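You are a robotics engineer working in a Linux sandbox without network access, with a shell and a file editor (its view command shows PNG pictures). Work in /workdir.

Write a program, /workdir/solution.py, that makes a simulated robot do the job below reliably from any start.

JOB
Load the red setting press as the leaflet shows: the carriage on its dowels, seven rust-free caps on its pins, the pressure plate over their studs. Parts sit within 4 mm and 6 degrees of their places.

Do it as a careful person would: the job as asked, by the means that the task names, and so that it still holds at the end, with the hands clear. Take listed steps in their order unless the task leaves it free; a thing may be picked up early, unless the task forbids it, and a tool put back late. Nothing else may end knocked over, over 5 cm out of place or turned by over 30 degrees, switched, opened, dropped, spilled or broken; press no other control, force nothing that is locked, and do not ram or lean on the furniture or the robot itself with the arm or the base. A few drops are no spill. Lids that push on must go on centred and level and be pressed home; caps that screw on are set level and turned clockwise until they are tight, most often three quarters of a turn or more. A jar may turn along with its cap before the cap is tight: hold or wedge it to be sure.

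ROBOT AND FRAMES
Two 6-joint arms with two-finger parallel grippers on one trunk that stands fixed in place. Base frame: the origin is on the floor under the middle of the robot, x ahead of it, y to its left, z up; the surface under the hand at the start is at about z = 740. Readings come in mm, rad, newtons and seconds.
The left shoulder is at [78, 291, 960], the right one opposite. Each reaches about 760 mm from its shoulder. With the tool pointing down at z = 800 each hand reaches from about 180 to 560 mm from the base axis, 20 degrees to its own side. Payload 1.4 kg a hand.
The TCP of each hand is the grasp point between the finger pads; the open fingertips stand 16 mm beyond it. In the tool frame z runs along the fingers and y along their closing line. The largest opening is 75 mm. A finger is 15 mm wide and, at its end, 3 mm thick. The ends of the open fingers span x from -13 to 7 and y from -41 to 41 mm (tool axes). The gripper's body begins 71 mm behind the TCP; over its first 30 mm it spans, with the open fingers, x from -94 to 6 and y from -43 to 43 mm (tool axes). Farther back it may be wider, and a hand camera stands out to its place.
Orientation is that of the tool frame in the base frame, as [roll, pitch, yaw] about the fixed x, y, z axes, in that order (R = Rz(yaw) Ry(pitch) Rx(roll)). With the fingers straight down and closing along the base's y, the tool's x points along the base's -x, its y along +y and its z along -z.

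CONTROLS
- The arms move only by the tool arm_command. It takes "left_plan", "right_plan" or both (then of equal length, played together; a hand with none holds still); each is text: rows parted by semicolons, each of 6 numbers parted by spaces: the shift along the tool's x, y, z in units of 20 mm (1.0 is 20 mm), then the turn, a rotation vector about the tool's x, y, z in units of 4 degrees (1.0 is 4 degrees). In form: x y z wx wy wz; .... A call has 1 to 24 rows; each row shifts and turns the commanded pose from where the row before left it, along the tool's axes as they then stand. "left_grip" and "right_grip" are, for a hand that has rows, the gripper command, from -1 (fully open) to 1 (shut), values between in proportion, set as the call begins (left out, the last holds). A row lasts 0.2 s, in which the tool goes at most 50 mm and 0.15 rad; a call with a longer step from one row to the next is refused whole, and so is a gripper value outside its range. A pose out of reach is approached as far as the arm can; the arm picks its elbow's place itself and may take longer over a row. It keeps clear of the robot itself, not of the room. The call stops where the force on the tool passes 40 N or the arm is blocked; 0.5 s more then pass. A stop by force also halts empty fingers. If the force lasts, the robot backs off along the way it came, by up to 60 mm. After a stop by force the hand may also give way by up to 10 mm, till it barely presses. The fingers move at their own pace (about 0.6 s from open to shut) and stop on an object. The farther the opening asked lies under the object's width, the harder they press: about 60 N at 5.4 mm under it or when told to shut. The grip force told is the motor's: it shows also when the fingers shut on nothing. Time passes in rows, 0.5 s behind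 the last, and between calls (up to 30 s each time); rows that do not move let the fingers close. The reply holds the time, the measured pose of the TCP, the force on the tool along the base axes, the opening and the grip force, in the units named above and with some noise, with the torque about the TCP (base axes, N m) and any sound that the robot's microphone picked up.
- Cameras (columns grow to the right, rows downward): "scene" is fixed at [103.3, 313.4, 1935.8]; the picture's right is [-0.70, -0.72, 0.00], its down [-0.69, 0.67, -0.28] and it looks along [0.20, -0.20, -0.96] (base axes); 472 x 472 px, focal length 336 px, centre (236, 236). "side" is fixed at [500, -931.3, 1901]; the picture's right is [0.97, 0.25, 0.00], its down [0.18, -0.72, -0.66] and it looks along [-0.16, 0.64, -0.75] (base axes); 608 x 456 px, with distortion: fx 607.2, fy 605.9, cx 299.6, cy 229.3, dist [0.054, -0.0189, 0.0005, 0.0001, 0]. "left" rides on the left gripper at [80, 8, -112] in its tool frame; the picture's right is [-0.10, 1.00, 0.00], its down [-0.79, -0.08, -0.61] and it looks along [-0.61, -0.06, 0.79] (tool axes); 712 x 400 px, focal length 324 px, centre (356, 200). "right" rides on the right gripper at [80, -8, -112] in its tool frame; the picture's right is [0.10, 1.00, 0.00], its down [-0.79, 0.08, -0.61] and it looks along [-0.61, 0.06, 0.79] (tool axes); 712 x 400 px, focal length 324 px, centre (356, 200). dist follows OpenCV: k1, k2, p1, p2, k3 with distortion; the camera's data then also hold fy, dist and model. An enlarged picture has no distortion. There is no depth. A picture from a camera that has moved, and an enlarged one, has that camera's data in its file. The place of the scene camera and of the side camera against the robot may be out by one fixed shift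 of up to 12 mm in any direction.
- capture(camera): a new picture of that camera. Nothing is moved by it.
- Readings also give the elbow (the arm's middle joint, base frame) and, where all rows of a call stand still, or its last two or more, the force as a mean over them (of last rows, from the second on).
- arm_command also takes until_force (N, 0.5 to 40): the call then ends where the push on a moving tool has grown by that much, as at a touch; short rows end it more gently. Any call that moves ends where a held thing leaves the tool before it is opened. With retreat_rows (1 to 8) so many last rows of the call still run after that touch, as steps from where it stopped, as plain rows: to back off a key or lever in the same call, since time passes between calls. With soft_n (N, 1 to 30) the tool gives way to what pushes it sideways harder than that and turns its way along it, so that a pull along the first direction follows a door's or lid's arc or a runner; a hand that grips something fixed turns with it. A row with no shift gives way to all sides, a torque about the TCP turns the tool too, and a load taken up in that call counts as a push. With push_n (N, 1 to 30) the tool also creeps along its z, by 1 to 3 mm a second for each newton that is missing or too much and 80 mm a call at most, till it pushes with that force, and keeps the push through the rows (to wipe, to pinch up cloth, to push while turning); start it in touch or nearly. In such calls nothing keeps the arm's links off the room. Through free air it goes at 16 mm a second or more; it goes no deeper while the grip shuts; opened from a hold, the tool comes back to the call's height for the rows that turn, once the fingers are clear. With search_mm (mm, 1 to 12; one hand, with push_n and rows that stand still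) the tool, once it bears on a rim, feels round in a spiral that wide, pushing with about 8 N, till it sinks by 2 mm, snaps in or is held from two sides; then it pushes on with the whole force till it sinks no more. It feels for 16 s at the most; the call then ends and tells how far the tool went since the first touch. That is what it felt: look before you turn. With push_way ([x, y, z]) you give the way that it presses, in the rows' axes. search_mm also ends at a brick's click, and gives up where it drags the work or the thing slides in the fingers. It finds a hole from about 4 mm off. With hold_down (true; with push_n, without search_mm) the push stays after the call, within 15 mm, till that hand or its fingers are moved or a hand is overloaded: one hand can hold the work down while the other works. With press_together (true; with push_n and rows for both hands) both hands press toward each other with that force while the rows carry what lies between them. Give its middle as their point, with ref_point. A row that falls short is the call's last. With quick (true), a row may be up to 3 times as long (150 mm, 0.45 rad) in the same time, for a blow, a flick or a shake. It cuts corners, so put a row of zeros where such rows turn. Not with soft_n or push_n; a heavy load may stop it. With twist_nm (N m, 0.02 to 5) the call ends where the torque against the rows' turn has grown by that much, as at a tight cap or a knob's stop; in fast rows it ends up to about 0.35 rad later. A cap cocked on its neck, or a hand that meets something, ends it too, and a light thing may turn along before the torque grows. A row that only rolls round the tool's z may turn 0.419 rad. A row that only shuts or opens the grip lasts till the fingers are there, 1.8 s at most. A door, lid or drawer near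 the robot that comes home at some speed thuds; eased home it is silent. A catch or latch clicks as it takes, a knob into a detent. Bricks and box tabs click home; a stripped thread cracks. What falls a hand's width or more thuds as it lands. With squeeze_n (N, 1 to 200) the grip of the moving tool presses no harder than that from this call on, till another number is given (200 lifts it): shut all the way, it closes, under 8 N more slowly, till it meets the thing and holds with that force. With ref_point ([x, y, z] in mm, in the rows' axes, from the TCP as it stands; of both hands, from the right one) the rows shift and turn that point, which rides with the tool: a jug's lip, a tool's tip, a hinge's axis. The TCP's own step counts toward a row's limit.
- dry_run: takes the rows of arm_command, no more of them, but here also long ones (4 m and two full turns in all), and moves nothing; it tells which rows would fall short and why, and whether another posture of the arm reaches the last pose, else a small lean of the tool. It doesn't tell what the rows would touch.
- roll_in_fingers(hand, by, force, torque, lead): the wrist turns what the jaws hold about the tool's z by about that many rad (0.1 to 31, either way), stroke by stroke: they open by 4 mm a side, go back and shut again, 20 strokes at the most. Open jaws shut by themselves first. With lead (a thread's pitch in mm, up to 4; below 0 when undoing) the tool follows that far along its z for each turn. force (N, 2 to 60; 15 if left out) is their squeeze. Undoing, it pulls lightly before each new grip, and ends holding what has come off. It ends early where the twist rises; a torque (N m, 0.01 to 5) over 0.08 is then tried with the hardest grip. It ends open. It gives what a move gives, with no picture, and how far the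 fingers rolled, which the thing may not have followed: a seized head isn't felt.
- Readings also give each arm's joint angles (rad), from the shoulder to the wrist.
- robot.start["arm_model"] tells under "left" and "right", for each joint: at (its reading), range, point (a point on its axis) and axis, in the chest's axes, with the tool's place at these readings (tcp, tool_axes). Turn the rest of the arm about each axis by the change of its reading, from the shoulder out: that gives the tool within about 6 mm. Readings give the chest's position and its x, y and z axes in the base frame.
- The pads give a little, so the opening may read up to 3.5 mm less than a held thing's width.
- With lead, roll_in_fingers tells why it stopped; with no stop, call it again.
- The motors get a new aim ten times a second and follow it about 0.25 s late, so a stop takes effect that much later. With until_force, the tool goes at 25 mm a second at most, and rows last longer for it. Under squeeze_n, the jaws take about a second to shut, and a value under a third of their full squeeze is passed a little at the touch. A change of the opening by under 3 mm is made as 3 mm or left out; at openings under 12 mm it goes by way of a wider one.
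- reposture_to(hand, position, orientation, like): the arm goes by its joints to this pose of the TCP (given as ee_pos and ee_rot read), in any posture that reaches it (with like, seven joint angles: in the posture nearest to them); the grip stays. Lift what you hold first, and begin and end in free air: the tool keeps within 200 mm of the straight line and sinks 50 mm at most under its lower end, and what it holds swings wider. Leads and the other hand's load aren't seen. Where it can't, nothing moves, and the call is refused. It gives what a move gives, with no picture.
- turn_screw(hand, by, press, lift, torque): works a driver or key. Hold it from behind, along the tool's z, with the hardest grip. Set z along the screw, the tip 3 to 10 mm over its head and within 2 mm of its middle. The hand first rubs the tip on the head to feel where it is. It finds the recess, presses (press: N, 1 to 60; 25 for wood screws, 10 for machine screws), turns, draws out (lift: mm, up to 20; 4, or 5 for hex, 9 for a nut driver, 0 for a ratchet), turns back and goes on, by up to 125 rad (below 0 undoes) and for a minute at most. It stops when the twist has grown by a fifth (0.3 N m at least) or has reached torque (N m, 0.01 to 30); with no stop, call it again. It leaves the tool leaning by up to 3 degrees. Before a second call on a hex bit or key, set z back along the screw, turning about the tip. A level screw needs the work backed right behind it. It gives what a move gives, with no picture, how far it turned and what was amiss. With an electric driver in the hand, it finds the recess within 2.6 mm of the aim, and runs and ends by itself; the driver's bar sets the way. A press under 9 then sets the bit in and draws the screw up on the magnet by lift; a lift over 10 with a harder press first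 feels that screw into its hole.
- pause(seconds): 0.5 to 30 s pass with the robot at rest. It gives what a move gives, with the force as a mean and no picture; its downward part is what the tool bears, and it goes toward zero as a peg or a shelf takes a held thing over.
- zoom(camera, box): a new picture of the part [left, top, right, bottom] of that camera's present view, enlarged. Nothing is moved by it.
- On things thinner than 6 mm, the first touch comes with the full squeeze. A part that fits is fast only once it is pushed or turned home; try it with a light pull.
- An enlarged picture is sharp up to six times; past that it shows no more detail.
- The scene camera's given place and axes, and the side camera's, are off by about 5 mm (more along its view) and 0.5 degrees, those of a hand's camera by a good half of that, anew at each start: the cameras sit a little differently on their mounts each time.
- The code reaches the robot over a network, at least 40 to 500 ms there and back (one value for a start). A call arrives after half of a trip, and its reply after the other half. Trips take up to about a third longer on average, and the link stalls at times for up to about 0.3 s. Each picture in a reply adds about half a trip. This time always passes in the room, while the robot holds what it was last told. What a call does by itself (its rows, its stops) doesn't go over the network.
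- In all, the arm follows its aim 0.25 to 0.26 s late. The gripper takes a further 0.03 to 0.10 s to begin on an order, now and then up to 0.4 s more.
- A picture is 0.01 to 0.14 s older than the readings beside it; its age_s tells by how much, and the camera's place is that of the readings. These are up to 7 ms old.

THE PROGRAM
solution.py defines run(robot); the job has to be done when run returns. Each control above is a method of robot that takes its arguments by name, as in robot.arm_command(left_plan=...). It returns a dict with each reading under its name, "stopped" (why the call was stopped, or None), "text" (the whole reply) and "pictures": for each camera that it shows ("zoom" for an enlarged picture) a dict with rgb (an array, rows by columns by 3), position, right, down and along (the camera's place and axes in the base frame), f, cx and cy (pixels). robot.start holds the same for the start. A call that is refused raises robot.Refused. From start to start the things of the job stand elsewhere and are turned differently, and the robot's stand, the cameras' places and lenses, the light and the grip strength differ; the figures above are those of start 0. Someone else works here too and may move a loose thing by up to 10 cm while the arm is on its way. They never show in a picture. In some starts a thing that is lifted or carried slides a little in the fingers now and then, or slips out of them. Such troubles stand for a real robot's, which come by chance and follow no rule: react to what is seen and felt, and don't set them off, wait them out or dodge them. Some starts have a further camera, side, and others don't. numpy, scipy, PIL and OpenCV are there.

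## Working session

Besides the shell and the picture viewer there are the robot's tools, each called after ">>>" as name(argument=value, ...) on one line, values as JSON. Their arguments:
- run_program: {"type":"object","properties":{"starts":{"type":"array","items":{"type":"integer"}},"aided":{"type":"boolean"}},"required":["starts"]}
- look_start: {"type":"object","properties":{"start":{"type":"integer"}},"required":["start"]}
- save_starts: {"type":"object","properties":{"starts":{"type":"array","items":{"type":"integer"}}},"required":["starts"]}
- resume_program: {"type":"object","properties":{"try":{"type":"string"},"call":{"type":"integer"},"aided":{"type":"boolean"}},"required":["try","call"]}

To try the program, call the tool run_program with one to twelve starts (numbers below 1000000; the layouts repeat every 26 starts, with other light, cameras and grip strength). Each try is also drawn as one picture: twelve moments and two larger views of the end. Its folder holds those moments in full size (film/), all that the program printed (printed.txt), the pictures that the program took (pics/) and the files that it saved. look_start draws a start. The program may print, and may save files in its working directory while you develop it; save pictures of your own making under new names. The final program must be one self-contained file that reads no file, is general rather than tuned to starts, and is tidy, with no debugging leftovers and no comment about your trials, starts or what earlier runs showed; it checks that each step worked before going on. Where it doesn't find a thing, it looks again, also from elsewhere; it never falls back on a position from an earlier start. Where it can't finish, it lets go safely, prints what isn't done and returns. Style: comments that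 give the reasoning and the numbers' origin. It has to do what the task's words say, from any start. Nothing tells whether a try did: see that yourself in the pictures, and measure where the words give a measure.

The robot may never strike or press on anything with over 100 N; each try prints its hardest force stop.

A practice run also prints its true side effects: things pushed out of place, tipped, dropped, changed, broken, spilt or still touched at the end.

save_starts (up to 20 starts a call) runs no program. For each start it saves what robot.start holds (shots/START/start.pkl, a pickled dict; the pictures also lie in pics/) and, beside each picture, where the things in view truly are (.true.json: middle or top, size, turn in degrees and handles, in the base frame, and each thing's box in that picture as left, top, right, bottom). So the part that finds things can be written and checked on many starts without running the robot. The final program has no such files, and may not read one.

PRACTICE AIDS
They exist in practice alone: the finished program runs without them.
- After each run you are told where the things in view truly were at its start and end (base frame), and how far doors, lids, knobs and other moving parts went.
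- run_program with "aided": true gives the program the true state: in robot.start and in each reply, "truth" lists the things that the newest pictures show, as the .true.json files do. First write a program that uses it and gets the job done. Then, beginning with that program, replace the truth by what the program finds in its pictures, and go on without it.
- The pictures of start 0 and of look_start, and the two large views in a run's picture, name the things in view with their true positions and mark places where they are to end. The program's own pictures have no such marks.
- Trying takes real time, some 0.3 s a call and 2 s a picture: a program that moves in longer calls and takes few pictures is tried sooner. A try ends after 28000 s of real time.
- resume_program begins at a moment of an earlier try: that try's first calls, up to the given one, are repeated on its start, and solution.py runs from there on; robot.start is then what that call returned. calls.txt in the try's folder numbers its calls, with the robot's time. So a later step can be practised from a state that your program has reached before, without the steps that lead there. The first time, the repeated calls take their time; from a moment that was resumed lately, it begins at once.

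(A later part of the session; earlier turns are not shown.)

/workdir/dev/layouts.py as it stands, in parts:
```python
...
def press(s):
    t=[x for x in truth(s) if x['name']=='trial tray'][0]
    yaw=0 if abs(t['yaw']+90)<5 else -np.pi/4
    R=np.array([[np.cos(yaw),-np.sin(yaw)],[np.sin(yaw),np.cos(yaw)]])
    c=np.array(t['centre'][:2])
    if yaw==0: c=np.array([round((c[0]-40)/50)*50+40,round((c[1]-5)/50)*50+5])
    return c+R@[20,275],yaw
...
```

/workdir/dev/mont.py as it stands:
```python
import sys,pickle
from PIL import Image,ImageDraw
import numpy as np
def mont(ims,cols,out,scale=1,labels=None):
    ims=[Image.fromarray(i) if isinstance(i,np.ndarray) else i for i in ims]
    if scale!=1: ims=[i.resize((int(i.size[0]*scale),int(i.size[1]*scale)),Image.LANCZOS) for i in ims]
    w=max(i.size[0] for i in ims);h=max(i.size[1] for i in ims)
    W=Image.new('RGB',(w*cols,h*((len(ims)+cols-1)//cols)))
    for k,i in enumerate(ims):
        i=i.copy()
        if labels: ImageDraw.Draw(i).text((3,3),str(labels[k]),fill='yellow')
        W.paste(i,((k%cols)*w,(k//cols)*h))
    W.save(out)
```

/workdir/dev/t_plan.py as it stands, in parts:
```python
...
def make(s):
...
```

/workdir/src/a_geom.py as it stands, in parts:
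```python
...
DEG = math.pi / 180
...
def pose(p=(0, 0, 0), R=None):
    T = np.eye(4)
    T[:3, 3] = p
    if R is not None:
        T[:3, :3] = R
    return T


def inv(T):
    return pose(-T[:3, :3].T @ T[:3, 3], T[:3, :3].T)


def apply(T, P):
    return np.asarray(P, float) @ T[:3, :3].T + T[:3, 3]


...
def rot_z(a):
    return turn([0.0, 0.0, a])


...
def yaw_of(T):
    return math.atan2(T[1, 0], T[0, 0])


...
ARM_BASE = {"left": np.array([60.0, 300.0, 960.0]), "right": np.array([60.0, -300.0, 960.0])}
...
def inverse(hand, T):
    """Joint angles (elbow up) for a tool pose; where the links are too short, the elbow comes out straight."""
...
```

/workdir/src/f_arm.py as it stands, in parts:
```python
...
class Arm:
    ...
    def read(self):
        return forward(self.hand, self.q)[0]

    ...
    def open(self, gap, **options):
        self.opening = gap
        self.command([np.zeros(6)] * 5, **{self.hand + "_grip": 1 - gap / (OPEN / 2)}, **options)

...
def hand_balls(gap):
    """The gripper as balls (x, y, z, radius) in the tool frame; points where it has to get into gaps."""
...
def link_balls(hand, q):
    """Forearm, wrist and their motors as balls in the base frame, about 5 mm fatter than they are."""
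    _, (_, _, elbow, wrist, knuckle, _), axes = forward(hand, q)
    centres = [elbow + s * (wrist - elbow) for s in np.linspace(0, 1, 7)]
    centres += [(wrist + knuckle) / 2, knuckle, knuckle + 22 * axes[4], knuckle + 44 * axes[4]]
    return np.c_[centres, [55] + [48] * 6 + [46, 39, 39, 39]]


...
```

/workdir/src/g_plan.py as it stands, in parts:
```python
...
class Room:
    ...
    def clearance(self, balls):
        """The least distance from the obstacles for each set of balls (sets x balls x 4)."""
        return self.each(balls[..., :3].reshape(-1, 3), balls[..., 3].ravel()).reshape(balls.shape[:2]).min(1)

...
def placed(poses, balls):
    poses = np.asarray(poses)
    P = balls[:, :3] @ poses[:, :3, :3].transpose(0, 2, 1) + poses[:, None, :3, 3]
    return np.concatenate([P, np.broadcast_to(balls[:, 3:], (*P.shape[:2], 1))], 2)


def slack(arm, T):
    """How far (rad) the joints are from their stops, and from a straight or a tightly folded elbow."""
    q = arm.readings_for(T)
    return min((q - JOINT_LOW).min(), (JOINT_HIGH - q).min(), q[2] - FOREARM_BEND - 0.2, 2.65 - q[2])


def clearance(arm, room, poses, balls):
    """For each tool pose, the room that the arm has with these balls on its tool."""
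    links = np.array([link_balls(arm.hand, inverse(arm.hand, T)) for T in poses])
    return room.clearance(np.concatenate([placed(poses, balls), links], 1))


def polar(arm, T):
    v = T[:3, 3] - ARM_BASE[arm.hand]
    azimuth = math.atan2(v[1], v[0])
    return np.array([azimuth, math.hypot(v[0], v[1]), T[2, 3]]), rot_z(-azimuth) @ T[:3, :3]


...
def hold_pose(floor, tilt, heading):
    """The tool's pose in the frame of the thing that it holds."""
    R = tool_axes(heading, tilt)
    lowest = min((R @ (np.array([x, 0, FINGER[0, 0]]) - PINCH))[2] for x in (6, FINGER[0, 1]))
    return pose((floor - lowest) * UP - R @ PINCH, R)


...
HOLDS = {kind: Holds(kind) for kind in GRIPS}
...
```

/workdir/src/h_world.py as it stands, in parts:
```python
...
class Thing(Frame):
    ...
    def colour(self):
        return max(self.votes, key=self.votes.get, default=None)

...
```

```bash
cd /workdir && cat src/h_world.py
```

```text
# ======================================================================================
# The world: what is known of the things, and how it is brought up to date from pictures.
# ======================================================================================
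# For each kind, largest first: how many there are, the least half width, and the search's step and yaws.
KINDS = {"tray": (1, 68.0, 8.0, np.arange(0, 180, 6) * DEG), "carriage": (1, 68.0, 6.0, np.arange(0, 60, 7.5) * DEG),
         "plate": (1, 68.0, 6.0, np.arange(0, 60, 10) * DEG), "cap": (8, CAP_RADIUS, 3.0, [0.0])}
MATCH, SURE = 0.55, 0.7      # a right fit mostly has 0.7 to 0.9 of its outline on edges, a wrong one under 0.5


class Thing(Frame):
    def __init__(self, belief, kind, T, spread):
        super().__init__(belief, T, spread)
        self.kind, self.shape, self.seated, self.score, self.votes = kind, SHAPES[kind], False, 0.0, {}
        self.height = max(solid.high[2] for solid in self.shape.solids)

    def point(self):
        return apply(self.world(), UP * self.height / 2)

    def colour(self):
        return max(self.votes, key=self.votes.get, default=None)

    def loose(self, shift, yaw):
        """The spread of a thing that stands on a level surface; a cap looks the same at any yaw."""
        return sigma(shift, 0.4, 0.1, 0 if self.kind == "cap" else yaw)


def cap_colour(picture, X, blockers):
    """The colour of a cap's side, and how many pixels' worth of it shows."""
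    profile = [(18.4, 18), (18.4, 28), (18.4, 38), (18.4, 48), (17.2, 55), (13.5, 60.6)]
    P = ring_points((0, 0), profile, 24)
    normals = unit(P - np.minimum(P[:, 2:], 47) * UP) @ X[:3, :3].T
    Q = apply(X, P)
    Q = Q[((unit(Q) * normals).sum(1) < -0.3) & picture.shows(Q) & unhidden(Q, blockers)]
    if len(Q) < 8:
        return None, 0
    u = picture.pixels(Q).astype(int)
    r, g, b = np.median(picture.image[u[:, 1], u[:, 0]], 0) + 1
    # Blue to green is about 1.85 for blue, 1.05 for bright and 0.8 for olive caps; red to green is 1.65 for rust.
    colour = "blue" if b > 1.4 * g else "rusty" if r > 1.3 * g else "olive" if b / g + g / 400 < 1.1 else "bright"
    return colour, len(Q) * picture.f / X[2, 3]


class World:
    def __init__(self, robot):
        self.robot, self.belief, self.things, self.press = robot, Belief(), [], None
        self.arms = [Arm(robot, hand, self.belief) for hand in HANDS]
        self.probe = Frame(self.belief, np.eye(4), np.zeros(6))       # stands in for a thing that is sought
        self.cameras = {name: Frame(self.belief, camera_pose(data), sigma(9, 12, 0.6, 0.6))
                        for name, data in robot.start["pictures"].items() if name not in HANDS}

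    def zoom(self, name, point, span):
        """An enlarged picture of a fixed camera, about span mm high, round a point."""
        data, camera = self.robot.start["pictures"][name], self.cameras[name]
        Q, size = apply(inv(camera.world()), point), np.array(data["rgb"].shape[1::-1])
        half = size / 2 * np.clip(span * data["f"] / Q[2] / size[1], 0.1, 1)
        middle = np.clip((data["cx"], data["cy"]) + data["f"] * Q[:2] / Q[2], half, size - half)
        box = [int(v) for v in np.r_[middle - half, middle + half]]
        return Picture(self.robot.zoom(camera=name, box=box)["pictures"]["zoom"], camera)

    def blockers(self, C, but=None):
        """All that may hide something from a camera at the pose C."""
        view = inv(C)
        found = [(t.shape, view @ t.world(), 1.0) for t in self.things if t is not but]
        found += [(SHAPES["bench"], view @ self.press.world(), -2.0), (SHAPES["trunk"], view, 5.0)]
        return found + [(gripper_shape(round(arm.gap)), view @ arm.tool(), 2.5) for arm in self.arms]

    def find_press(self):
        """The press is the largest red thing whose edges fit."""
        camera = self.cameras["scene"]
        whole = Picture(self.robot.capture(camera="scene")["pictures"]["scene"], camera)
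        r, g, b = whole.image.transpose(2, 0, 1)
        red = cv2.morphologyEx(((r > 1.7 * g + 10) & (r > 1.7 * b + 10) & (g < 1.4 * b + 8)).astype(np.uint8),
                               cv2.MORPH_CLOSE, np.ones((5, 5)))
        _, _, stats, middles = cv2.connectedComponentsWithStats(red)
        for i in 1 + np.argsort(-stats[1:, cv2.CC_STAT_AREA])[:3]:
            C = camera.world()
            ray = C[:3, :3] @ np.r_[(middles[i] - whole.centre) / whole.f, 1]
            point = C[:3, 3] + ray * (TABLE + 170 - C[2, 3]) / ray[2]
            picture, view = self.zoom("scene", point, 800), inv(C)
            steps = np.arange(-70, 71, 5.0)
            around = np.array([(point[0] + x, point[1] + y, TABLE) for x in steps for y in steps])
            fits = []
            for yaw in np.arange(-90, 91, 5) * DEG:       # it opens toward the robot
                # The red's middle lies about 130 mm behind the press's origin.
                fits += scan(picture, SHAPES["press"], around - rot_z(yaw) @ (130, 0, 0), 5, [yaw], 1)
            spread = np.diag(sigma(10, 15, 1, 2.5) ** 2)
            spread = np.kron(np.eye(2), view[:3, :3]) @ spread @ np.kron(np.eye(2), C[:3, :3])
            fits = [fit(picture, SHAPES["press"], view @ T, spread, []) for _, T in sorted(fits, key=lambda f: -f[0])[:4]]
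            best = max((f for f in fits if f), key=lambda f: f.score, default=None)
            if best and best.score > MATCH:
                T = C @ best.X
                self.press = Thing(self.belief, "press", flat(T[0, 3], T[1, 3], TABLE, yaw_of(T)), sigma(30, 0, 0, 5))
                self.things.append(self.press)
                self.belief.measure(camera, self.press, best)
                return True
        return False

    def table(self, step):
        grid = np.stack(np.meshgrid(np.arange(-222, 400, step), np.arange(-540, 645, step), [0.0]), -1).reshape(-1, 3)
        return apply(self.press.world(), grid[Room([(SHAPES["bench"], np.eye(4))]).each(grid + 10 * UP) > 9])

    def free(self, kind, places, spare=-8.0):
        """Those places (raised to the tray's floor for a cap in it) where the known things leave this kind room."""
        places = places.copy()
        for thing in self.things:
            if thing.arm:
                continue
            local = apply(inv(thing.world()), places)
            if thing.kind == "tray" and kind == "cap":
                places[(np.abs(local[:, :2]) < TRAY_HALF).all(1), 2] = TABLE + TRAY_FLOOR
                continue
            base = thing.shape.solids[3 if thing.kind == "press" else 0]
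            local[:, 2] = base.middle[2]
            places = places[base.distance(local) > KINDS[kind][1] + spare]
        return places

    def tiles(self, name, places, span=430.0):
        """Enlarged pictures of a fixed camera that together show all these places."""
        view = inv(self.cameras[name].world())
        Q = apply(view, places)
        u, step = Q[:, :2] / Q[:, 2:], 0.68 * span / np.median(Q[:, 2])
        count = np.ceil(np.ptp(u, axis=0) / step + 1e-6)
        cell = np.minimum((u - u.min(0)) / (np.ptp(u, axis=0) + 1e-6) * count, count - 1).astype(int)
        for c in np.unique(cell, axis=0):
            mine = (cell == c).all(1)
            middle = np.r_[(u[mine].min(0) + u[mine].max(0)) / 2, 1] * Q[mine, 2].mean()
            yield self.zoom(name, apply(inv(view), middle) + 25 * UP, span)

    def accept(self, picture, thing, outline, blockers):
        self.belief.measure(picture.camera, thing, outline)
        thing.score = max(thing.score, outline.score)
        if thing.kind == "cap":
            colour, weight = cap_colour(picture, outline.X, blockers)
            if colour:
                thing.votes[colour] = thing.votes.get(colour, 0) + weight

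    def observe(self, picture):
        """Measures the known things in a picture.  Returns the outlines of those that were seen, and the
        things that should have shown plainly but did not."""
        seen, missed, camera = {}, [], picture.camera
        # What the hand holds comes first as it hides the rest, then the large things, which tell the camera's pose.
        for thing in sorted(self.things, key=lambda t: (not t.arm, -len(t.shape.points))):
            blockers = self.blockers(camera.world(), thing)
            X, spread = self.belief.predict(camera, thing)
            movable = thing is not self.press and not thing.arm
            axes = np.kron(np.eye(2), camera.world()[:3, :3])
            wider = spread + movable * axes.T @ np.diag(thing.loose(1.5, 1) ** 2) @ axes
            outline = fit(picture, thing.shape, X, wider, blockers)
            if outline and outline.score > MATCH and outline.surprise < 30 and outline.share > 0.12:
                d = offset(X, outline.X)
                if movable and d @ np.linalg.solve(spread, d) > 20:
                    self.belief.P[thing.index, thing.index] += thing.loose(4, 3) ** 2       # it has been nudged
                self.accept(picture, thing, outline, blockers)
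                seen[thing] = outline
            elif outline and outline.score < 0.48 and outline.share > 0.5:
                missed.append(thing)
        return seen, missed

    def lacks(self, kind):
        return sum(t.kind == kind and t.score > 0.6 for t in self.things) < KINDS[kind][0]

    def discover(self, picture, kind, within=None):
        """Adds the things of a kind that a picture shows and that are not known yet; within is a place and
        a radius to keep the search to."""
        _, _, step, yaws = KINDS[kind]
        places, camera, found = self.table(step), picture.camera, []
        if within:
            places = places[np.linalg.norm((places - within[0])[:, :2], axis=1) < within[1]]
        places = self.free(kind, places)
        for _, T in scan(picture, SHAPES[kind], places, step, yaws, 10 if kind == "cap" else 2):
            if not len(self.free(kind, T[None, :3, 3])):
                continue
            blockers, fits = self.blockers(camera.world()), []
            # The carriage's pins look the same every 60 degrees; only its rim tells how it is turned.
            for k in range(6 if kind == "carriage" else 1):
                self.probe.put(T @ pose(R=rot_z(k * 60 * DEG)), sigma(step, 1, 0.2, 0 if kind == "cap" else 3))
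                fits.append(fit(picture, SHAPES[kind], *self.belief.predict(camera, self.probe), blockers))
            best = max((f for f in fits if f), key=lambda f: f.score, default=None)
            if best and best.score > (MATCH if kind == "cap" else SURE) and best.share > (0.5 if kind == "cap" else 0.6):
                seen = camera.world() @ best.X
                if not len(self.free(kind, seen[None, :3, 3])):
                    continue
                thing = Thing(self.belief, kind, flat(*seen[:2, 3], T[2, 3], yaw_of(seen)), np.zeros(6))
                thing.put(thing.T, thing.loose(20, 10))
                self.accept(picture, thing, best, blockers)
                self.things.append(thing)
                found.append(thing)
                if kind != "cap":
                    break
        return found

    def survey(self, name):
        """Looks over the whole table with a fixed camera."""
        self.observe(self.zoom(name, self.press.point(), 600))
        pictures = list(self.tiles(name, self.table(20.0)))
        for picture in pictures:
            self.drop(self.observe(picture)[1])
        for kind in KINDS:
            for picture in pictures:
                if kind == "cap" or self.lacks(kind):
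                    self.discover(picture, kind)

    def drop(self, things):
        """Forgets loose things that are no longer where they were."""
        self.things = [t for t in self.things if t not in things or t is self.press or t.seated or t.arm]

    def room(self, arm, but=None, cover=False):
        """The obstacles for an arm; with cover, also all the room that a loose thing could have been moved to."""
        extra, k = Shape(1), -np.sign(ARM_BASE[arm.hand][1])
        extra.block(box_points((-350, 125), (k * 235, k * 700), (895, 1300)))        # the other arm, parked
        obstacles = [(t.shape, t.world()) for t in self.things if t is not but and not t.arm]
        if cover:
            extra.block(apply(self.press.world(), box_points((-228, 468), (-548, 652), (0, LOOSE_TOP))))
        return Room(obstacles + [(SHAPES["bench"], self.press.world()), (SHAPES["trunk"], np.eye(4)), (extra, np.eye(4))])
```

```bash
cd /workdir && cat src/i_job.py; cat dev/x_debug.py dev/build.sh dev/s.sh
```

```text
# ======================================================================================
# The job.
# ======================================================================================
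LIFT = 100.0        # takes a thing's underside over all loose things
PARKED = 135 * DEG  # swung back this far, an arm neither hides the table nor is in the other's way


class Seat:
    """Where a thing is to go: a pose on another thing, and how far above it their parts begin to overlap."""

    def __init__(self, base, T, depth, lift):
        self.base, self.T, self.depth, self.lift = base, T, depth, lift

    def world(self):
        return self.base.world() @ self.T


class Job:
    def __init__(self, robot):
        self.world, self.active, self.calibrated = World(robot), None, []

    # ---------------------------------------------------------------- getting about
    def balls(self, arm):
        balls = hand_balls(arm.gap)
        if arm.load:
            held = thing_balls(arm.load.shape)
            balls = np.vstack([balls, placed([arm.load.T], held)[0]])
        return balls

    def travel(self, arm, T):
        way = find_way(arm, self.world.room(arm, cover=True), self.balls(arm), arm.tool(), T)
        if way is None:
            raise Trouble("there is no free way")
        stopped = arm.follow(way, pace=30.0)
        if stopped:
            raise Trouble(f"the arm was stopped on its way ({stopped})")
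        self.approach(arm, T, within=2.0)

    def approach(self, arm, T, **options):
        stopped = arm.go(T, **options)
        if stopped:
            raise Trouble(f"the hand was stopped ({stopped})")

    def parking(self, arm, azimuth=None):
        azimuth = PARKED * np.sign(ARM_BASE[arm.hand][1]) if azimuth is None else azimuth
        return from_polar(arm, (azimuth, 240, 1000), tool_axes(0, 10 * DEG))

    def use(self, arm):
        """Only one arm is out at a time."""
        if self.active and self.active is not arm:
            self.travel(self.active, self.parking(self.active))
        self.active = arm
        if arm and arm not in self.calibrated:
            self.calibrate(arm)

    def calibrate(self, arm):
        """The fingers tell where the camera sits on the hand, and the press tells the joints' errors."""
        belief, press = self.world.belief, self.world.press
        azimuth = polar(arm, press.world())[0][0]
        for radius, swing, tilt in ((290, 0, 25), (330, 0.25, 5)):
            self.travel(arm, from_polar(arm, (azimuth - swing * np.sign(azimuth), radius, 1000),
                                        tool_axes(2 * swing * np.sign(azimuth), tilt * DEG)))
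            picture = arm.picture()
            outline = fit(picture, gripper_shape(round(arm.gap, 1)), *belief.predict(arm.camera, arm.fingers), [])
            if outline and outline.score > MATCH:
                belief.measure(arm.camera, arm.fingers, outline)
            if press in self.world.observe(picture)[0] and arm not in self.calibrated:
                self.calibrated.append(arm)

    def look(self, arm, search=None):
        """Measures what the hand's camera shows; search is a place and radius in which to seek missing things."""
        picture = arm.picture()
        seen, missed = self.world.observe(picture)
        self.world.drop(missed)
        for kind in KINDS if search else ():
            if self.world.lacks(kind):
                self.world.discover(picture, kind, search)
        return seen

    def viewpoints(self, arm, points, but=None):
        """Free tool poses from which the hand's camera sees the points, best first."""
        middle, poses, costs = points.mean(0), [], []
        azimuth = polar(arm, pose(middle))[0][0]
        for distance in (210, 250, 300, 370, 450):
            for tilt in (-25, -10, 5, 20, 35):
                for swing in range(-100, 101, 20):
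                    R = tool_axes(azimuth + swing * DEG, tilt * DEG)
                    # 22 degrees ahead of the tool's z lies the part of the picture that the fingers leave free.
                    sight = R @ (-math.sin(22 * DEG), 0, math.cos(22 * DEG))
                    T = pose(middle - distance * sight - R @ arm.camera.T[:3, 3], R)
                    if slack(arm, T) > 0.1:
                        poses.append(T)
                        costs.append(distance / 100 + abs(swing) / 80 + abs(tilt - 15) / 40)
        if not poses:
            return []
        room = clearance(arm, self.world.room(arm, cover=True), poses, self.balls(arm))
        ranked = []
        for T, cost, free in zip(poses, costs, room):
            if free > 14:
                C = T @ arm.camera.T
                blockers = self.world.blockers(C, but)[:-2]
                ranked.append((cost + 6 * (1 - unhidden(apply(inv(C), points), blockers).mean()), T))
        return [T for _, T in sorted(ranked, key=lambda r: r[0])]

    def inspect(self, arm, thing):
        """Has a hand's camera measure a thing from close by."""
        self.use(arm)
        points = apply(thing.world(), thing_balls(thing.shape)[::5, :3])
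        views = self.viewpoints(arm, points, thing)
        for _ in range(3):
            if not views or thing not in self.world.things:
                break
            self.travel(arm, views[0])
            if thing in self.look(arm, (thing.point(), 170)):
                return True
            views = [T for T in views if np.linalg.norm((T @ arm.camera.T - arm.camera.world())[:3, 3]) > 90]
        return False

    def find(self, kind, colour):
        """The loose things of a kind and colour.  If none is known, the fixed cameras look again, and then
        the hands' cameras go over the table, first where the scene camera cannot see."""
        world = self.world
        known = lambda: [t for t in world.things if t.kind == kind and t.colour() == colour and not t.seated]
        for name in world.cameras:
            if not known():
                self.use(None)
                world.survey(name)
        places = world.free(kind, world.table(25.0)) + 45 * UP
        C = world.cameras["scene"].world()
        reach = np.array([np.linalg.norm(places[:, :2] - base[:2], axis=1) for base in ARM_BASE.values()])
        urgency = 1000 * ~unhidden(apply(inv(C), places), world.blockers(C)) - reach.min(0)
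        left = reach.min(0) < 800
        while not known() and left.any():
            i = np.flatnonzero(left)[urgency[left].argmax()]
            near = left & (np.linalg.norm(places - places[i], axis=1) < 90)
            arm = world.arms[reach[:, i].argmin()]
            views = self.viewpoints(arm, places[near])
            left &= np.linalg.norm(places - places[i], axis=1) > (30 if views else 90)
            if views:
                self.use(arm)
                self.travel(arm, views[0])
                self.look(arm, (places[i], 300))
                C = arm.camera.world()
                Q = apply(inv(C), places)
                left &= ~(unhidden(Q, world.blockers(C)) & (np.abs(Q[:, :2]) < Q[:, 2:] * (0.85, 0.45)).all(1)
                          & (np.linalg.norm(places - places[i], axis=1) < 270))
        return known()

    # ---------------------------------------------------------------- planning a transfer
    def plan(self, thing, seat):
        """The arm and hold to take a thing with, and where to: its seat, or a free spot from which
        another hold or the other arm gets it there."""
        holds, arms = HOLDS[thing.kind], self.world.arms
        rooms = [self.world.room(arm, thing) for arm in arms]
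        costs = lambda T, lift: [holds.at(arm, room, T, lift) for arm, room in zip(arms, rooms)]
        take = np.array(costs(thing.world(), LIFT)) + holds.cost
        leave = np.array([any_turn(cost, thing.kind) for cost in costs(seat.world(), seat.lift)])
        total, goal = take + leave, seat
        if total.min() > 14 and np.isfinite(take).any():
            for spot in self.spots(thing):
                there = np.array(costs(spot, LIFT))
                for k in range(36 // SYMMETRY[thing.kind]):
                    turned = np.roll(there, -k, 3)
                    both = (take + np.array([any_turn(cost, thing.kind) for cost in turned])
                            + (turned + holds.cost + leave).min() + 5)
                    if both.min() < total.min():
                        T = inv(self.world.press.world()) @ spot @ pose(R=rot_z(HEADINGS[k]))
                        total, goal = both, Seat(self.world.press, T, 0.0, LIFT)
        i, j = divmod(int(total.argmin()), len(holds.poses))
        return total.min(), arms[i], holds.poses[j], goal

    def spots(self, thing, count=6):
        """Free spots on the table, well apart, the nearer to the point between the arms the sooner."""
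        world, half = self.world, KINDS[thing.kind][1]
        places = world.table(15.0)
        others = Room([(t.shape, t.world()) for t in world.things if t is not thing and not t.arm])
        inside = apply(inv(world.press.world()), places)
        places = places[(inside[:, 0] > -228 + half + 12) & (inside[:, 0] < 180 - half)
                        & (others.each(places + 4 * UP, half) > 22)]
        spots = []
        while len(places) and len(spots) < count:
            reach = np.array([np.linalg.norm(places[:, :2] - base[:2], axis=1) for base in ARM_BASE.values()])
            best = places[np.abs(reach - 380).max(0).argmin()]
            spots.append(flat(*best))
            places = places[np.linalg.norm(places - best, axis=1) > 70]
        return spots

    # ---------------------------------------------------------------- taking and setting down
    def take(self, arm, thing, hold):
        holds = HOLDS[thing.kind]
        arm.open(holds.opening)
        goal = lambda rise: shifted(thing.world() @ hold, rise * UP)
        balls = placed([goal(0)], holds.balls)[0]
        lowest = (balls[:, 2] - balls[:, 3]).min() - TABLE
        tips = apply(hold, (6, 0, 16))[2]
        entry, over = max(LOOSE_TOP + 10 - lowest, thing.height + 12 - tips), thing.height + 8 - tips
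        self.travel(arm, goal(entry))
        stations = [entry] + [over] * bool(over < entry - 20) + [0.0]
        sightings = 0
        for rise, lower in zip(stations, stations[1:] + [0.0]):
            sightings += thing in self.look(arm)
            if thing not in self.world.things or (lower == 0 and not sightings):
                raise Trouble(f"the {thing.kind} is not where it was")
            self.approach(arm, goal(rise), within=1.5 if rise else 1.0)
            if lower < rise:
                self.approach(arm, goal(lower), within=2.0, until_force=20)
        arm.open(0)
        if abs(arm.gap - holds.width + 1.5) > 4:
            arm.open(holds.opening)
            self.approach(arm, goal(entry))
            raise Trouble(f"the fingers closed to {arm.gap:.0f} mm on the {thing.kind}")
        T = inv(arm.tool()) @ thing.world()
        T[1, 3] = 0        # the fingers centre it
        thing.put(T, sigma(1.5, 1.5, 2, 2), arm)
        arm.load, thing.seated = thing, False
        arm.loosen(0.0)
        self.approach(arm, shifted(arm.tool(), LIFT * UP), within=3.0)
        self.check_load(arm)

    def check_load(self, arm):
        thing = arm.load
        self.world.belief.P[thing.index, thing.index] += sigma(0.5, 0.5, 0.7, 0.7) ** 2
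        if thing not in self.look(arm):
            raise Trouble(f"the {thing.kind} does not show in the fingers")

    def set_down(self, arm, seat):
        thing = arm.load
        n, room = SYMMETRY[thing.kind], self.world.room(arm)
        turns = [pose(R=rot_z(k * 2 * math.pi / n)) for k in range(n)]
        balls, costs = hand_balls(HOLDS[thing.kind].opening), []
        for Z in turns:
            poses = [shifted(seat.world() @ Z @ inv(thing.T), rise * UP) for rise in np.linspace(0, seat.lift, 3)]
            ease = min(slack(arm, T) for T in poses)
            costs.append(crowding(clearance(arm, room, poses, balls).min()) + 4 * math.exp(-ease / 0.15)
                         if ease > 0 else np.inf)
        if not np.isfinite(min(costs)):
            raise Trouble(f"the {thing.kind} cannot be set down as it is held")
        Z = turns[int(np.argmin(costs))]
        goal = lambda rise: shifted(seat.world() @ Z @ inv(thing.T), rise * UP)
        self.travel(arm, goal(seat.lift))
        self.check_load(arm)
        for rise in [seat.depth + 6] + [10.0] * (seat.depth > 30) + [1.5]:
            self.approach(arm, goal(rise), within=2.0, until_force=20)
            for _ in range(3):
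                self.check_load(arm)
                d = offset(arm.tool(), goal(rise))
                self.approach(arm, goal(rise), within=0.55 if seat.depth and rise < 30 else 1.5)
                if np.linalg.norm(d[:2]) < 1.5:
                    break
        T = thing.world()
        arm.open(HOLDS[thing.kind].opening)
        thing.put(T, sigma(1.5, 1.5, 1, 0 if thing.kind == "cap" else 1.5))
        arm.load = None
        arm.loosen(0.0)
        self.look(arm)
        self.approach(arm, shifted(arm.tool(), (thing.height - HOLDS[thing.kind].floor + 25) * UP), within=3.0)

    def bring(self, things, seat):
        """Takes the handiest of these things to its seat or a step nearer to it; returns it if it is seated."""
        plans = [self.plan(thing, seat) for thing in things]
        i = int(np.argmin([plan[0] + 30 * max(0, SURE - thing.score) for plan, thing in zip(plans, things)]))
        thing, (cost, arm, _, _) = things[i], plans[i]
        if not np.isfinite(cost):
            raise Trouble(f"there is no hold for the {thing.kind}")
        colour = thing.colour()
        if not self.inspect(arm, thing) or thing.colour() != colour:
            raise Trouble(f"the {thing.kind} is not where it was")
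        cost, arm, hold, goal = self.plan(thing, seat)
        self.use(arm)
        self.take(arm, thing, hold)
        self.set_down(arm, goal)
        if goal is seat:
            thing.seated = True
            self.inspect(arm, thing)
            return thing
        return None

    def put_on(self, kind, colour, seat):
        for _ in range(8):
            try:
                things = self.find(kind, colour)
                if not things:
                    break
                thing = self.bring(things, seat)
                if thing:
                    return thing
            except Trouble:
                if self.active and self.active.load:
                    raise
        raise Trouble("gave up")

    def begin(self):
        for arm in self.world.arms:
            # The hands start high over the table: drawn in and swung back at that height, they meet nothing.
            drawn = self.parking(arm, polar(arm, arm.tool())[0][0])
            arm.follow(sweep(arm, arm.tool(), drawn) + sweep(arm, drawn, self.parking(arm)), pace=40.0)
        if not self.world.find_press():
            raise Trouble("the press is not to be seen")
        for name in self.world.cameras:
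            if any(self.world.lacks(kind) for kind in KINDS):
                self.world.survey(name)

    def run(self):
        self.begin()
        world = self.world
        carriage = self.put_on("carriage", None, Seat(world.press, pose((0, 0, BED)), DOWEL_TOP - BED, LIFT))
        for colour, pins in (("blue", (0,)), ("olive", (1, 5, 3)), ("bright", (6, 2, 4))):
            for pin in pins:
                self.put_on("cap", colour, Seat(carriage, pose((*PINS[pin], COLLAR)), PIN_TOP - COLLAR, 92.0))
        self.put_on("plate", None, Seat(carriage, pose((0, 0, COLLAR + CAP_SHOULDER)), CAP_TOP - CAP_SHOULDER, 40.0))
        self.use(None)


def run(robot):
    Job(robot).run()

# ---- debug layer
import pickle,time,traceback,sys
np.set_printoptions(precision=1,suppress=True,linewidth=200)
LOG=open('log.txt','w');DBG=dict(n=0,calls=0,truth=None,clock=0,pics=[])
def log(*a): print(f"[{DBG['calls']}]",*a,file=LOG,flush=True)
def nm(t): return (t.colour() or t.kind)[:5]+str(int(t.index[0])//6)
def _wrap(cls,name,before=None,after=None):
    f=getattr(cls,name)
    def g(self,*a,**k):
        if before: before(self,*a,**k)
        r=f(self,*a,**k)
        if after: after(self,r,*a,**k)
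        return r
    setattr(cls,name,g)
_fit=fit;FITS=[]
def fit(picture,shape,X,spread,blockers):
    o=_fit(picture,shape,X,spread,blockers);FITS.append((shape,o,X));return o
def _obs(self,r,picture):
    seen,missed=r;DBG['n']+=1
    cam=picture.camera.arm.hand if picture.camera.arm else 'fixed'
    bad=[(o,sh) for sh,o,_ in FITS if o and o not in seen.values()]
    if cam!='fixed' or missed:
        log(f"  pic{DBG['n']} {cam}",' '.join(f"{nm(t)}:{o.score:.2f}/{o.share:.1f}/{o.surprise:.0f}" for t,o in seen.items()),'| no:',' '.join(f"{[k for k,v in SHAPES.items() if v is sh][0][:3]}:{o.score:.2f}/{o.share:.1f}/{o.surprise:.0f}" for o,sh in bad),'MISSED' if missed else '',*map(nm,missed))
    DBG['pics'].append((DBG['n'],cam,cv2.imencode('.jpg',picture.rgb[...,::-1],[1,93])[1],[o.u.astype(np.float32) for o in seen.values()],[o.u.astype(np.float32) for o,_ in bad]))
_wrap(World,'observe',lambda *a:FITS.clear(),_obs)
def rel(w,t): X=inv(w.press.world())@t.world(); return f"{X[:3,3]} yaw {yaw_of(X)/DEG:.1f} lean {lean_of(X)/DEG:.1f}"
_wrap(World,'discover',None,lambda s,r,*a,**k:[log('  found',nm(t),f'{t.score:.2f}',rel(s,t)) for t in r])
def _cmd(self,r,rows,**o):
    if r or any('grip' in k for k in o) or np.abs(self.force).max()>9: log(f"    {self.hand} rows {len(rows)} {o} F {self.force} gap {self.gap}",r or '')
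_wrap(Arm,'command',None,_cmd)
def _go(self,r,T,*a,**k):
    d=offset(self.tool(),T)
    if r or np.linalg.norm(d[:2])>1.2*k.get('within',1): log('    go left',d[:3],d[3:]/DEG,'F',self.force)
_wrap(Arm,'go',None,_go)
def tru(t):
    if not DBG['truth']: return ''
    x=min(DBG['truth'],key=lambda x:np.linalg.norm(t.point()-x['centre']));return f"TRUE {x['name'][:6]} {x['centre']} y{x['yaw']} t{x['tilt']}"
def hd(T): return f"tilt {math.degrees(math.atan2(-T[2,0],-T[2,2])):.0f} head {math.degrees(math.atan2(-T[0,1],T[1,1])):.0f}"
def _plan(s,r,t,seat,*a): log('plan',nm(t),rel(s.world,t),f'cost {r[0]:.1f}',r[1].hand,hd(t.world()@r[2]),'direct' if r[3] is seat else f'relay {r[3].T[:2,3]}')
_wrap(Job,'plan',None,_plan)
_wrap(Job,'take',lambda s,a,t,*x:log('take',nm(t)),lambda s,r,a,t,*x:log('  held',t.T[:3,3],'lean',round(lean_of(t.world())/DEG,1),'F',a.force,'gap',a.gap))
def _sd(s,a,seat,*x): DBG['t']=a.load;log('set_down',nm(a.load))
def _sd2(s,r,a,seat,*x):
    X=inv(seat.world())@DBG['t'].world();log('  set',X[:3,3],f"yaw {yaw_of(X)/DEG:.1f} lean {lean_of(X)/DEG:.1f}",hd(a.tool()))
_wrap(Job,'set_down',_sd,_sd2)
_wrap(Job,'inspect',None,lambda s,r,a,t,*x:log('inspected',nm(t),r,rel(s.world,t),tru(t)))
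_ti=Trouble.__init__
def state(w): return dict(things=[(t.kind,t.T,t.arm and t.arm.hand,t.seated,t.votes,t.score) for t in w.things],arms=[(a.q,a.error,a.gap,a.camera.T) for a in w.arms],cams={k:c.T for k,c in w.cameras.items()},way=DBG.get('way'))
_fw=find_way
def find_way(arm,room,balls,A,B,*a,**k): DBG['way']=(arm.hand,balls,A,B);return _fw(arm,room,balls,A,B,*a,**k)
_wrap(World,'__init__',lambda s,*a:DBG.update(w=s))
def _t(self,*a): log('TROUBLE',*a);pickle.dump(state(DBG['w']),open(f"state{DBG['calls']}.pkl",'wb'));_ti(self,*a)
Trouble.__init__=_t
_run=run
class Spy:
    def __init__(s,r): s.r=r;s.start=r.start;s.Refused=r.Refused
    def __getattr__(s,n):
        f=getattr(s.r,n)
        def g(**k):
            DBG['calls']+=1;r=f(**k)
            if n=='arm_command' and 'sound' in r['text'].lower(): log('    SOUND',[l for l in r['text'].split('\n') if 'sound' in l.lower()])
            if 'truth' in r and r['truth']: DBG['truth']=r['truth']
            return r
        return g
def run(robot):
    t=time.time()
    try: _run(Spy(robot))
    except Exception: tb=traceback.format_exc();log(tb);print(tb[-400:])
    pickle.dump(DBG['pics'],open('pics.pkl','wb'));print('real',round(time.time()-t),'cpu',round(time.process_time()))
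#!/bin/bash
# usage: build.sh [extra dev files]
cd /workdir; cat src/[a-z]_*.py "$@" > solution.py; python3 -c "import ast;ast.parse(open('solution.py').read())" && wc -l solution.py
#!/bin/bash
# brief log of the latest run of a start
d=$(ls -d /workdir/runs/*_start$1 | tail -1); grep -v '^  \|^Trace' $d/log.txt | grep "${2:-MISSED\|TROUBLE\|  set \|SOUND\|relay\|go left\|rows.*[a-z]$}" | cut -c1-${3:-200}
```

View /workdir/start0/pics/000_side.png

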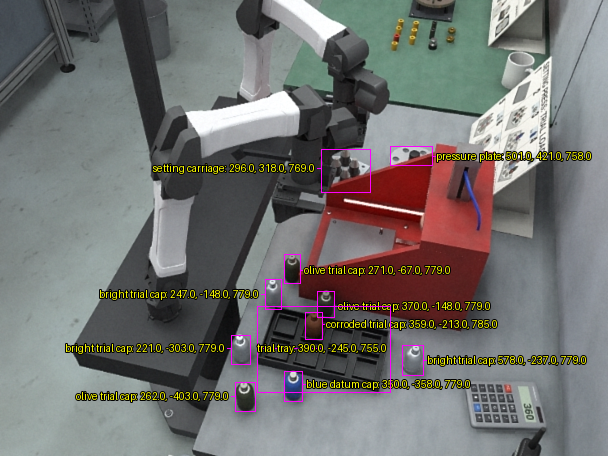

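```bash
cd /workdir && ls runs | tail -20; cat dev/t_plan.py dev/env.py dev/layouts.py dev/pics.py dev/crop.py; ls runs/015_*; 
```

```text
009_start35
009_start501
010_start104
010_start105
010_start106
011_start107
011_start108
011_start110
011_start111
011_start113
011_start116
011_start119
011_start121
011_start124
011_start127
012_start104
013_start104
014_start104
015_start104
015_start105
exec(open('/workdir/dev/env.py').read())
def make(s):
    class R: start=pickle.load(open(f'/workdir/shots/{s}/start.pkl','rb'))
    j=Job(R);w=j.world;T=truth(s);b,yaw=press(s)
    if yaw: b={7:np.array([404,-318]),17:np.array([468,-233])}[s]
    else: b=b+[-5,0]
    w.press=Thing(w.belief,'press',flat(*b,740,yaw),np.zeros(6));w.things.append(w.press);seen=set()
    for x in T:
        k=x['name'].split()[-1]
        if k in KINDS and (k,x['centre'][0]//4,x['centre'][1]//4) not in seen and not any(t.kind==k and np.linalg.norm(t.T[:2,3]-x['centre'][:2])<5 for t in w.things):
            t=Thing(w.belief,k,flat(*x['centre'][:2],x['foot_top_z'][0],(x['yaw']+90)*DEG),np.zeros(6));t.score=.9
            if k=='cap': t.votes={x['name'].split()[0].replace('corroded','rusty'):1}
            w.things.append(t)
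    return j
def tl(T): return math.degrees(math.atan2(-T[2,0],-T[2,2]))
def sim(s):
    j=make(s);w=j.world;out=[];t0=time.time()
    def do(kind,col,seat):
        txt=''
        for _ in range(3):
            th=[t for t in w.things if t.kind==kind and t.colour()==col and not t.seated]
            if not th: out.append('none');return
            P=[j.plan(t,seat) for t in th];i=int(np.argmin([p[0] for p in P]));c,a,G,goal=P[i][:4];t=th[i]
            txt+=f"{a.hand[0].upper()}{tl(t.T@G):.0f}:{c:.0f}"+('' if goal is seat else '>')
            if not np.isfinite(c): txt='INF'+str(apply(inv(w.press.T),t.T[:3,3])[:2].round().astype(int).tolist());goal=seat
            t.T=goal.world()
            if goal is seat: t.seated=True;out.append(txt);return t
    car=do('carriage',None,Seat(w.press,pose((0,0,BED)),18,LIFT))
    for col,pins in (("blue", (0,)), ("olive", (1, 5, 3)), ("bright", (6, 2, 4))):
        for p in pins: do('cap',col,Seat(car,pose((*PINS[p],COLLAR)),46,92.))
    do('plate',None,Seat(car,pose((0,0,COLLAR+CAP_SHOULDER)),15,40.))
    print(s,' '.join(out),f'{time.time()-t0:.0f}s',flush=True)
if __name__=='__main__':
    for s in map(int,sys.argv[1:]): sim(s)
import sys,pickle,glob,time,json
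for f in sorted(glob.glob('/workdir/src/[a-z]_*.py'))+['/workdir/dev/mont.py','/workdir/dev/layouts.py']:
    exec(compile(open(f).read().split("if __name__")[0],f,'exec'))
np.set_printoptions(precision=2,suppress=True,linewidth=170)
def draw(pic,outlines,scale=1):
    im=cv2.resize(pic.rgb,None,fx=scale,fy=scale,interpolation=cv2.INTER_CUBIC)
    for o in outlines:
        if o is None: continue
        for p in o.u: cv2.circle(im,(int((p[0]*scale-.5)*16),int((p[1]*scale-.5)*16)),11,(0,255,0),-1,cv2.LINE_AA,4)
    return im

def load_state(f):
    st=pickle.load(open(f,'rb'))
    class R: start=pickle.load(open('/workdir/shots/0/start.pkl','rb'))
    j=Job(R);w=j.world;arms={a.hand:a for a in w.arms}
    for a,(q,e,g,c) in zip(w.arms,st['arms']): a.q,a.error,a.gap,a.camera.T=q,e,g,c
    for k,T,h,se,v,sc in st['things']:
        t=Thing(w.belief,k,T,np.zeros(6));t.seated,t.votes,t.score=se,v,sc;w.things.append(t)
        if h: t.arm=arms[h];arms[h].load=t
        if k=='press': w.press=t
    return j,st
import json,numpy as np
def truth(s):
    T={}
    for c in ('scene','side','left','right'):
        for x in json.load(open(f'/workdir/shots/{s}/pics/000_{c}.true.json'))['things']:
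            T[(x['name'],tuple(x['centre']))]=x
    return list(T.values())
def press(s):
    t=[x for x in truth(s) if x['name']=='trial tray'][0]
    yaw=0 if abs(t['yaw']+90)<5 else -np.pi/4
    R=np.array([[np.cos(yaw),-np.sin(yaw)],[np.sin(yaw),np.cos(yaw)]])
    c=np.array(t['centre'][:2])
    if yaw==0: c=np.array([round((c[0]-40)/50)*50+40,round((c[1]-5)/50)*50+5])
    return c+R@[20,275],yaw
if __name__=='__main__':
  L,Rr=np.array([60,300]),np.array([60,-300])
  for s in range(26):
    b,yaw=press(s);T=truth(s);R=np.array([[np.cos(yaw),-np.sin(yaw)],[np.sin(yaw),np.cos(yaw)]])
    d=lambda p:f"{np.linalg.norm(p[:2]-L):.0f}/{np.linalg.norm(p[:2]-Rr):.0f}"
    g=lambda n:[np.array(x['centre']) for x in T if n in x['name'] and 'corr' not in x['name']]
    print(s,b.round(),'bed',d(b),'car',d(g('carriage')[0]),'pl',d(g('plate')[0]),'caps',' '.join(d(p) for p in g('cap')))
  import matplotlib
import sys,pickle,glob,cv2,numpy as np
exec(open('/workdir/dev/mont.py').read())
d=sorted(glob.glob(f'/workdir/runs/*_start{sys.argv[1]}'))[-1] if '_' not in sys.argv[1] else '/workdir/runs/'+sys.argv[1]
P={p[0]:p for p in pickle.load(open(d+'/pics.pkl','rb'))};ims=[];raw='raw' in sys.argv
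ns=[int(a) for a in sys.argv[2:] if a.isdigit()]
for n in ns:
    _,cam,j,good,bad=P[n];im=cv2.imdecode(j,1)[...,::-1].copy()
    for us,c in(() if raw else((good,(0,255,0)),(bad,(255,0,255)))):
        for u in us:
            for p in u[::2]: cv2.circle(im,(int((p[0]-.5)*16),int((p[1]-.5)*16)),10,c,-1,cv2.LINE_AA,4)
    ims.append(im)
mont(ims,min(2,len(ims)),'/tmp/a.png',1,ns)
import sys,pickle,glob,cv2,numpy as np
exec(open('/workdir/dev/mont.py').read())
d=sorted(glob.glob(f'/workdir/runs/*_start{sys.argv[1]}'))[-1]
P={p[0]:p for p in pickle.load(open(d+'/pics.pkl','rb'))};ims=[]
for a in sys.argv[2:]:
    n,k=map(int,a.split(':'));_,cam,j,good,bad=P[n];im=cv2.imdecode(j,1)[...,::-1].copy();u=(good+bad)[k]
    c=(u.min(0)+u.max(0))/2;h=np.ptp(u,axis=0).max()/2+8;s=560/(2*h)
    M=np.array([[s,0,280-s*(c[0]-.5)-.5],[0,s,280-s*(c[1]-.5)-.5]]);im=cv2.warpAffine(im,M,(560,560),flags=cv2.INTER_CUBIC)
    im=(255*(im/255)**.7).astype(np.uint8)
    for p in (u-c)*s+279.5: cv2.circle(im,(int(p[0]*16),int(p[1]*16)),18,(255,0,0),-1,cv2.LINE_AA,4)
    ims.append(im)
mont(ims,min(3,len(ims)),'/tmp/a.png',1)
runs/015_start104:
calls.txt
film
film.png
log.txt
pics
pics.pkl
printed.txt
solution.py
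state479.pkl
state49.pkl

runs/015_start105:
calls.txt
film
film.png
log.txt
pics
pics.pkl
printed.txt
solution.py
```

```bash
cd /workdir && cat > dev/t_hard.py <<'EOF'
exec(open('/workdir/dev/t_plan.py').read().split("if __name__")[0])
def why(s,kind,near):
    j=make(s);w=j.world
    t=min([t for t in w.things if t.kind==kind],key=lambda t:np.linalg.norm(apply(inv(w.press.T),t.T[:3,3])[:2]-near))
    print('layout',s,'press',w.press.T[:2,3],round(yaw_of(w.press.T)/DEG),'thing',t.T[:3,3],[ (o.kind,o.colour(),apply(inv(w.press.T),o.T[:3,3])[:2].round().tolist()) for o in w.things if np.linalg.norm(o.T[:2,3]-t.T[:2,3])<170])
    H=HOLDS[kind]
    for arm in w.arms:
        d=np.linalg.norm(t.T[:2,3]-ARM_BASE[arm.hand][:2]);print(arm.hand,'dist',round(d),'az',round(polar(arm,t.T)[0][0]/DEG))
        if d>760: continue
        room=w.room(arm,t);res=[]
        for tilt in range(-40,81,5):
            for hd in range(0,360,5):
                G=hold_pose(H.floor,tilt*DEG,0);G=pose(t.T[:3,3],rot_z(hd*DEG))@G
                sl=slack(arm,G)
                if sl>-0.15:
                    ch=room.clearance(placed([G],hand_balls(H.width+10)))[0];cl=room.clearance(link_balls(arm.hand,inverse(arm.hand,G))[None])[0]
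                    res.append((min(ch,cl,sl*100),tilt,hd,round(sl,2),round(ch,1),round(cl,1),inverse(arm.hand,G).round(2).tolist()))
        for r in sorted(res)[::-1][:4]: print('  ',r[1:])
why(3,'cap',(195,-170));why(7,'cap',(-47,-167));why(17,'plate',(97,284))
EOF
python3 dev/t_hard.py
```

```text
layout 3 press [455.  30.] 0 thing [ 650. -140.  740.] [('cap', 'blue', [195.0, -170.0]), ('cap', 'olive', [153.0, -323.0]), ('cap', 'bright', [199.0, -237.0])]
left dist 736 az -37
   (70, 300, np.float64(0.04), np.float64(-13.2), np.float64(-12.5), [-0.54, 1.49, 0.48, -0.0, -0.47, 0.19])
   (65, 325, np.float64(0.17), np.float64(-17.9), np.float64(0.4), [-0.65, 1.39, 0.61, 0.01, 0.03, -0.02])
   (65, 310, np.float64(0.04), np.float64(-17.9), np.float64(-14.7), [-0.59, 1.46, 0.48, 0.09, -0.26, 0.12])
   (70, 305, np.float64(0.2), np.float64(-18.0), np.float64(-3.0), [-0.56, 1.41, 0.64, -0.1, -0.37, 0.14])
right dist 611 az 15
   (60, 55, np.float64(0.82), np.float64(2.9), np.float64(30.0), [0.1, 0.98, 1.32, -0.01, 0.71, -0.52])
   (55, 60, np.float64(0.67), np.float64(2.4), np.float64(30.0), [0.11, 1.04, 1.11, 0.29, 0.72, -0.67])
   (60, 50, np.float64(0.9), np.float64(2.3), np.float64(30.0), [0.12, 0.95, 1.4, -0.11, 0.64, -0.44])
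   (60, 45, np.float64(0.98), np.float64(-0.4), np.float64(30.0), [0.13, 0.92, 1.46, -0.19, 0.55, -0.36])
layout 7 press [ 404. -318.] -45 thing [ 253. -403.  740.] [('cap', 'bright', [-47.0, -167.0]), ('cap', 'rusty', [-52.0, -225.0]), ('tray', None, [-21.0, -257.0])]
left dist 729 az -75
   (65, 270, np.float64(0.17), np.float64(-5.6), np.float64(16.2), [-1.24, 1.39, 0.61, 0.03, -0.3, 0.14])
   (75, 265, np.float64(0.4), np.float64(-5.6), np.float64(-0.2), [-1.21, 1.36, 0.84, -0.34, -0.43, 0.12])
   (60, 290, np.float64(-0.05), np.float64(-5.8), np.float64(5.2), [-1.32, 1.47, 0.39, 0.24, 0.09, -0.05])
   (70, 270, np.float64(0.36), np.float64(-5.8), np.float64(2.2), [-1.23, 1.34, 0.8, -0.2, -0.32, 0.12])
right dist 219 az -28
   (-5, 235, np.float64(0.16), np.float64(4.7), np.float64(30.0), [-0.76, 0.04, 2.49, 0.62, 0.09, 1.42])
   (-15, 235, np.float64(0.18), np.float64(3.7), np.float64(30.0), [-0.89, 0.12, 2.47, 0.62, 0.25, 1.29])
   (-15, 240, np.float64(0.21), np.float64(3.5), np.float64(30.0), [-0.87, 0.15, 2.44, 0.65, 0.25, 1.21])
   (-10, 240, np.float64(0.2), np.float64(3.4), np.float64(30.0), [-0.82, 0.1, 2.45, 0.64, 0.17, 1.27])
layout 17 press [ 468. -233.] -45 thing [ 737. -101.  740.] [('plate', None, [97.0, 284.0])]
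left dist 787 az -31
right dist 706 az 16
   (60, 350, np.float64(0.09), np.float64(-13.1), np.float64(-17.1), [0.38, 1.48, 0.53, 0.15, -0.48, 0.3])
   (55, 0, np.float64(0.03), np.float64(-2.7), np.float64(-23.5), [0.34, 1.49, 0.47, 0.25, -0.28, 0.2])
   (60, 355, np.float64(0.23), np.float64(-13.1), np.float64(-25.6), [0.37, 1.42, 0.67, 0.05, -0.39, 0.24])
   (65, 350, np.float64(0.31), np.float64(-26.8), np.float64(-24.9), [0.39, 1.42, 0.75, -0.09, -0.51, 0.26])
```

```bash
cd /workdir && python3 - <<'EOF'
import cv2,numpy as np
ims=[]
for s in (3,7,17):
    a=cv2.imread(f'shots/{s}/pics/000_scene.png');ims.append(a)
cv2.imwrite('/tmp/a.png',np.hstack([cv2.resize(i[90:390,90:390] if 0 else i,None,fx=1.2,fy=1.2) for i in ims]))
EOF
```

```text
(no output)
```

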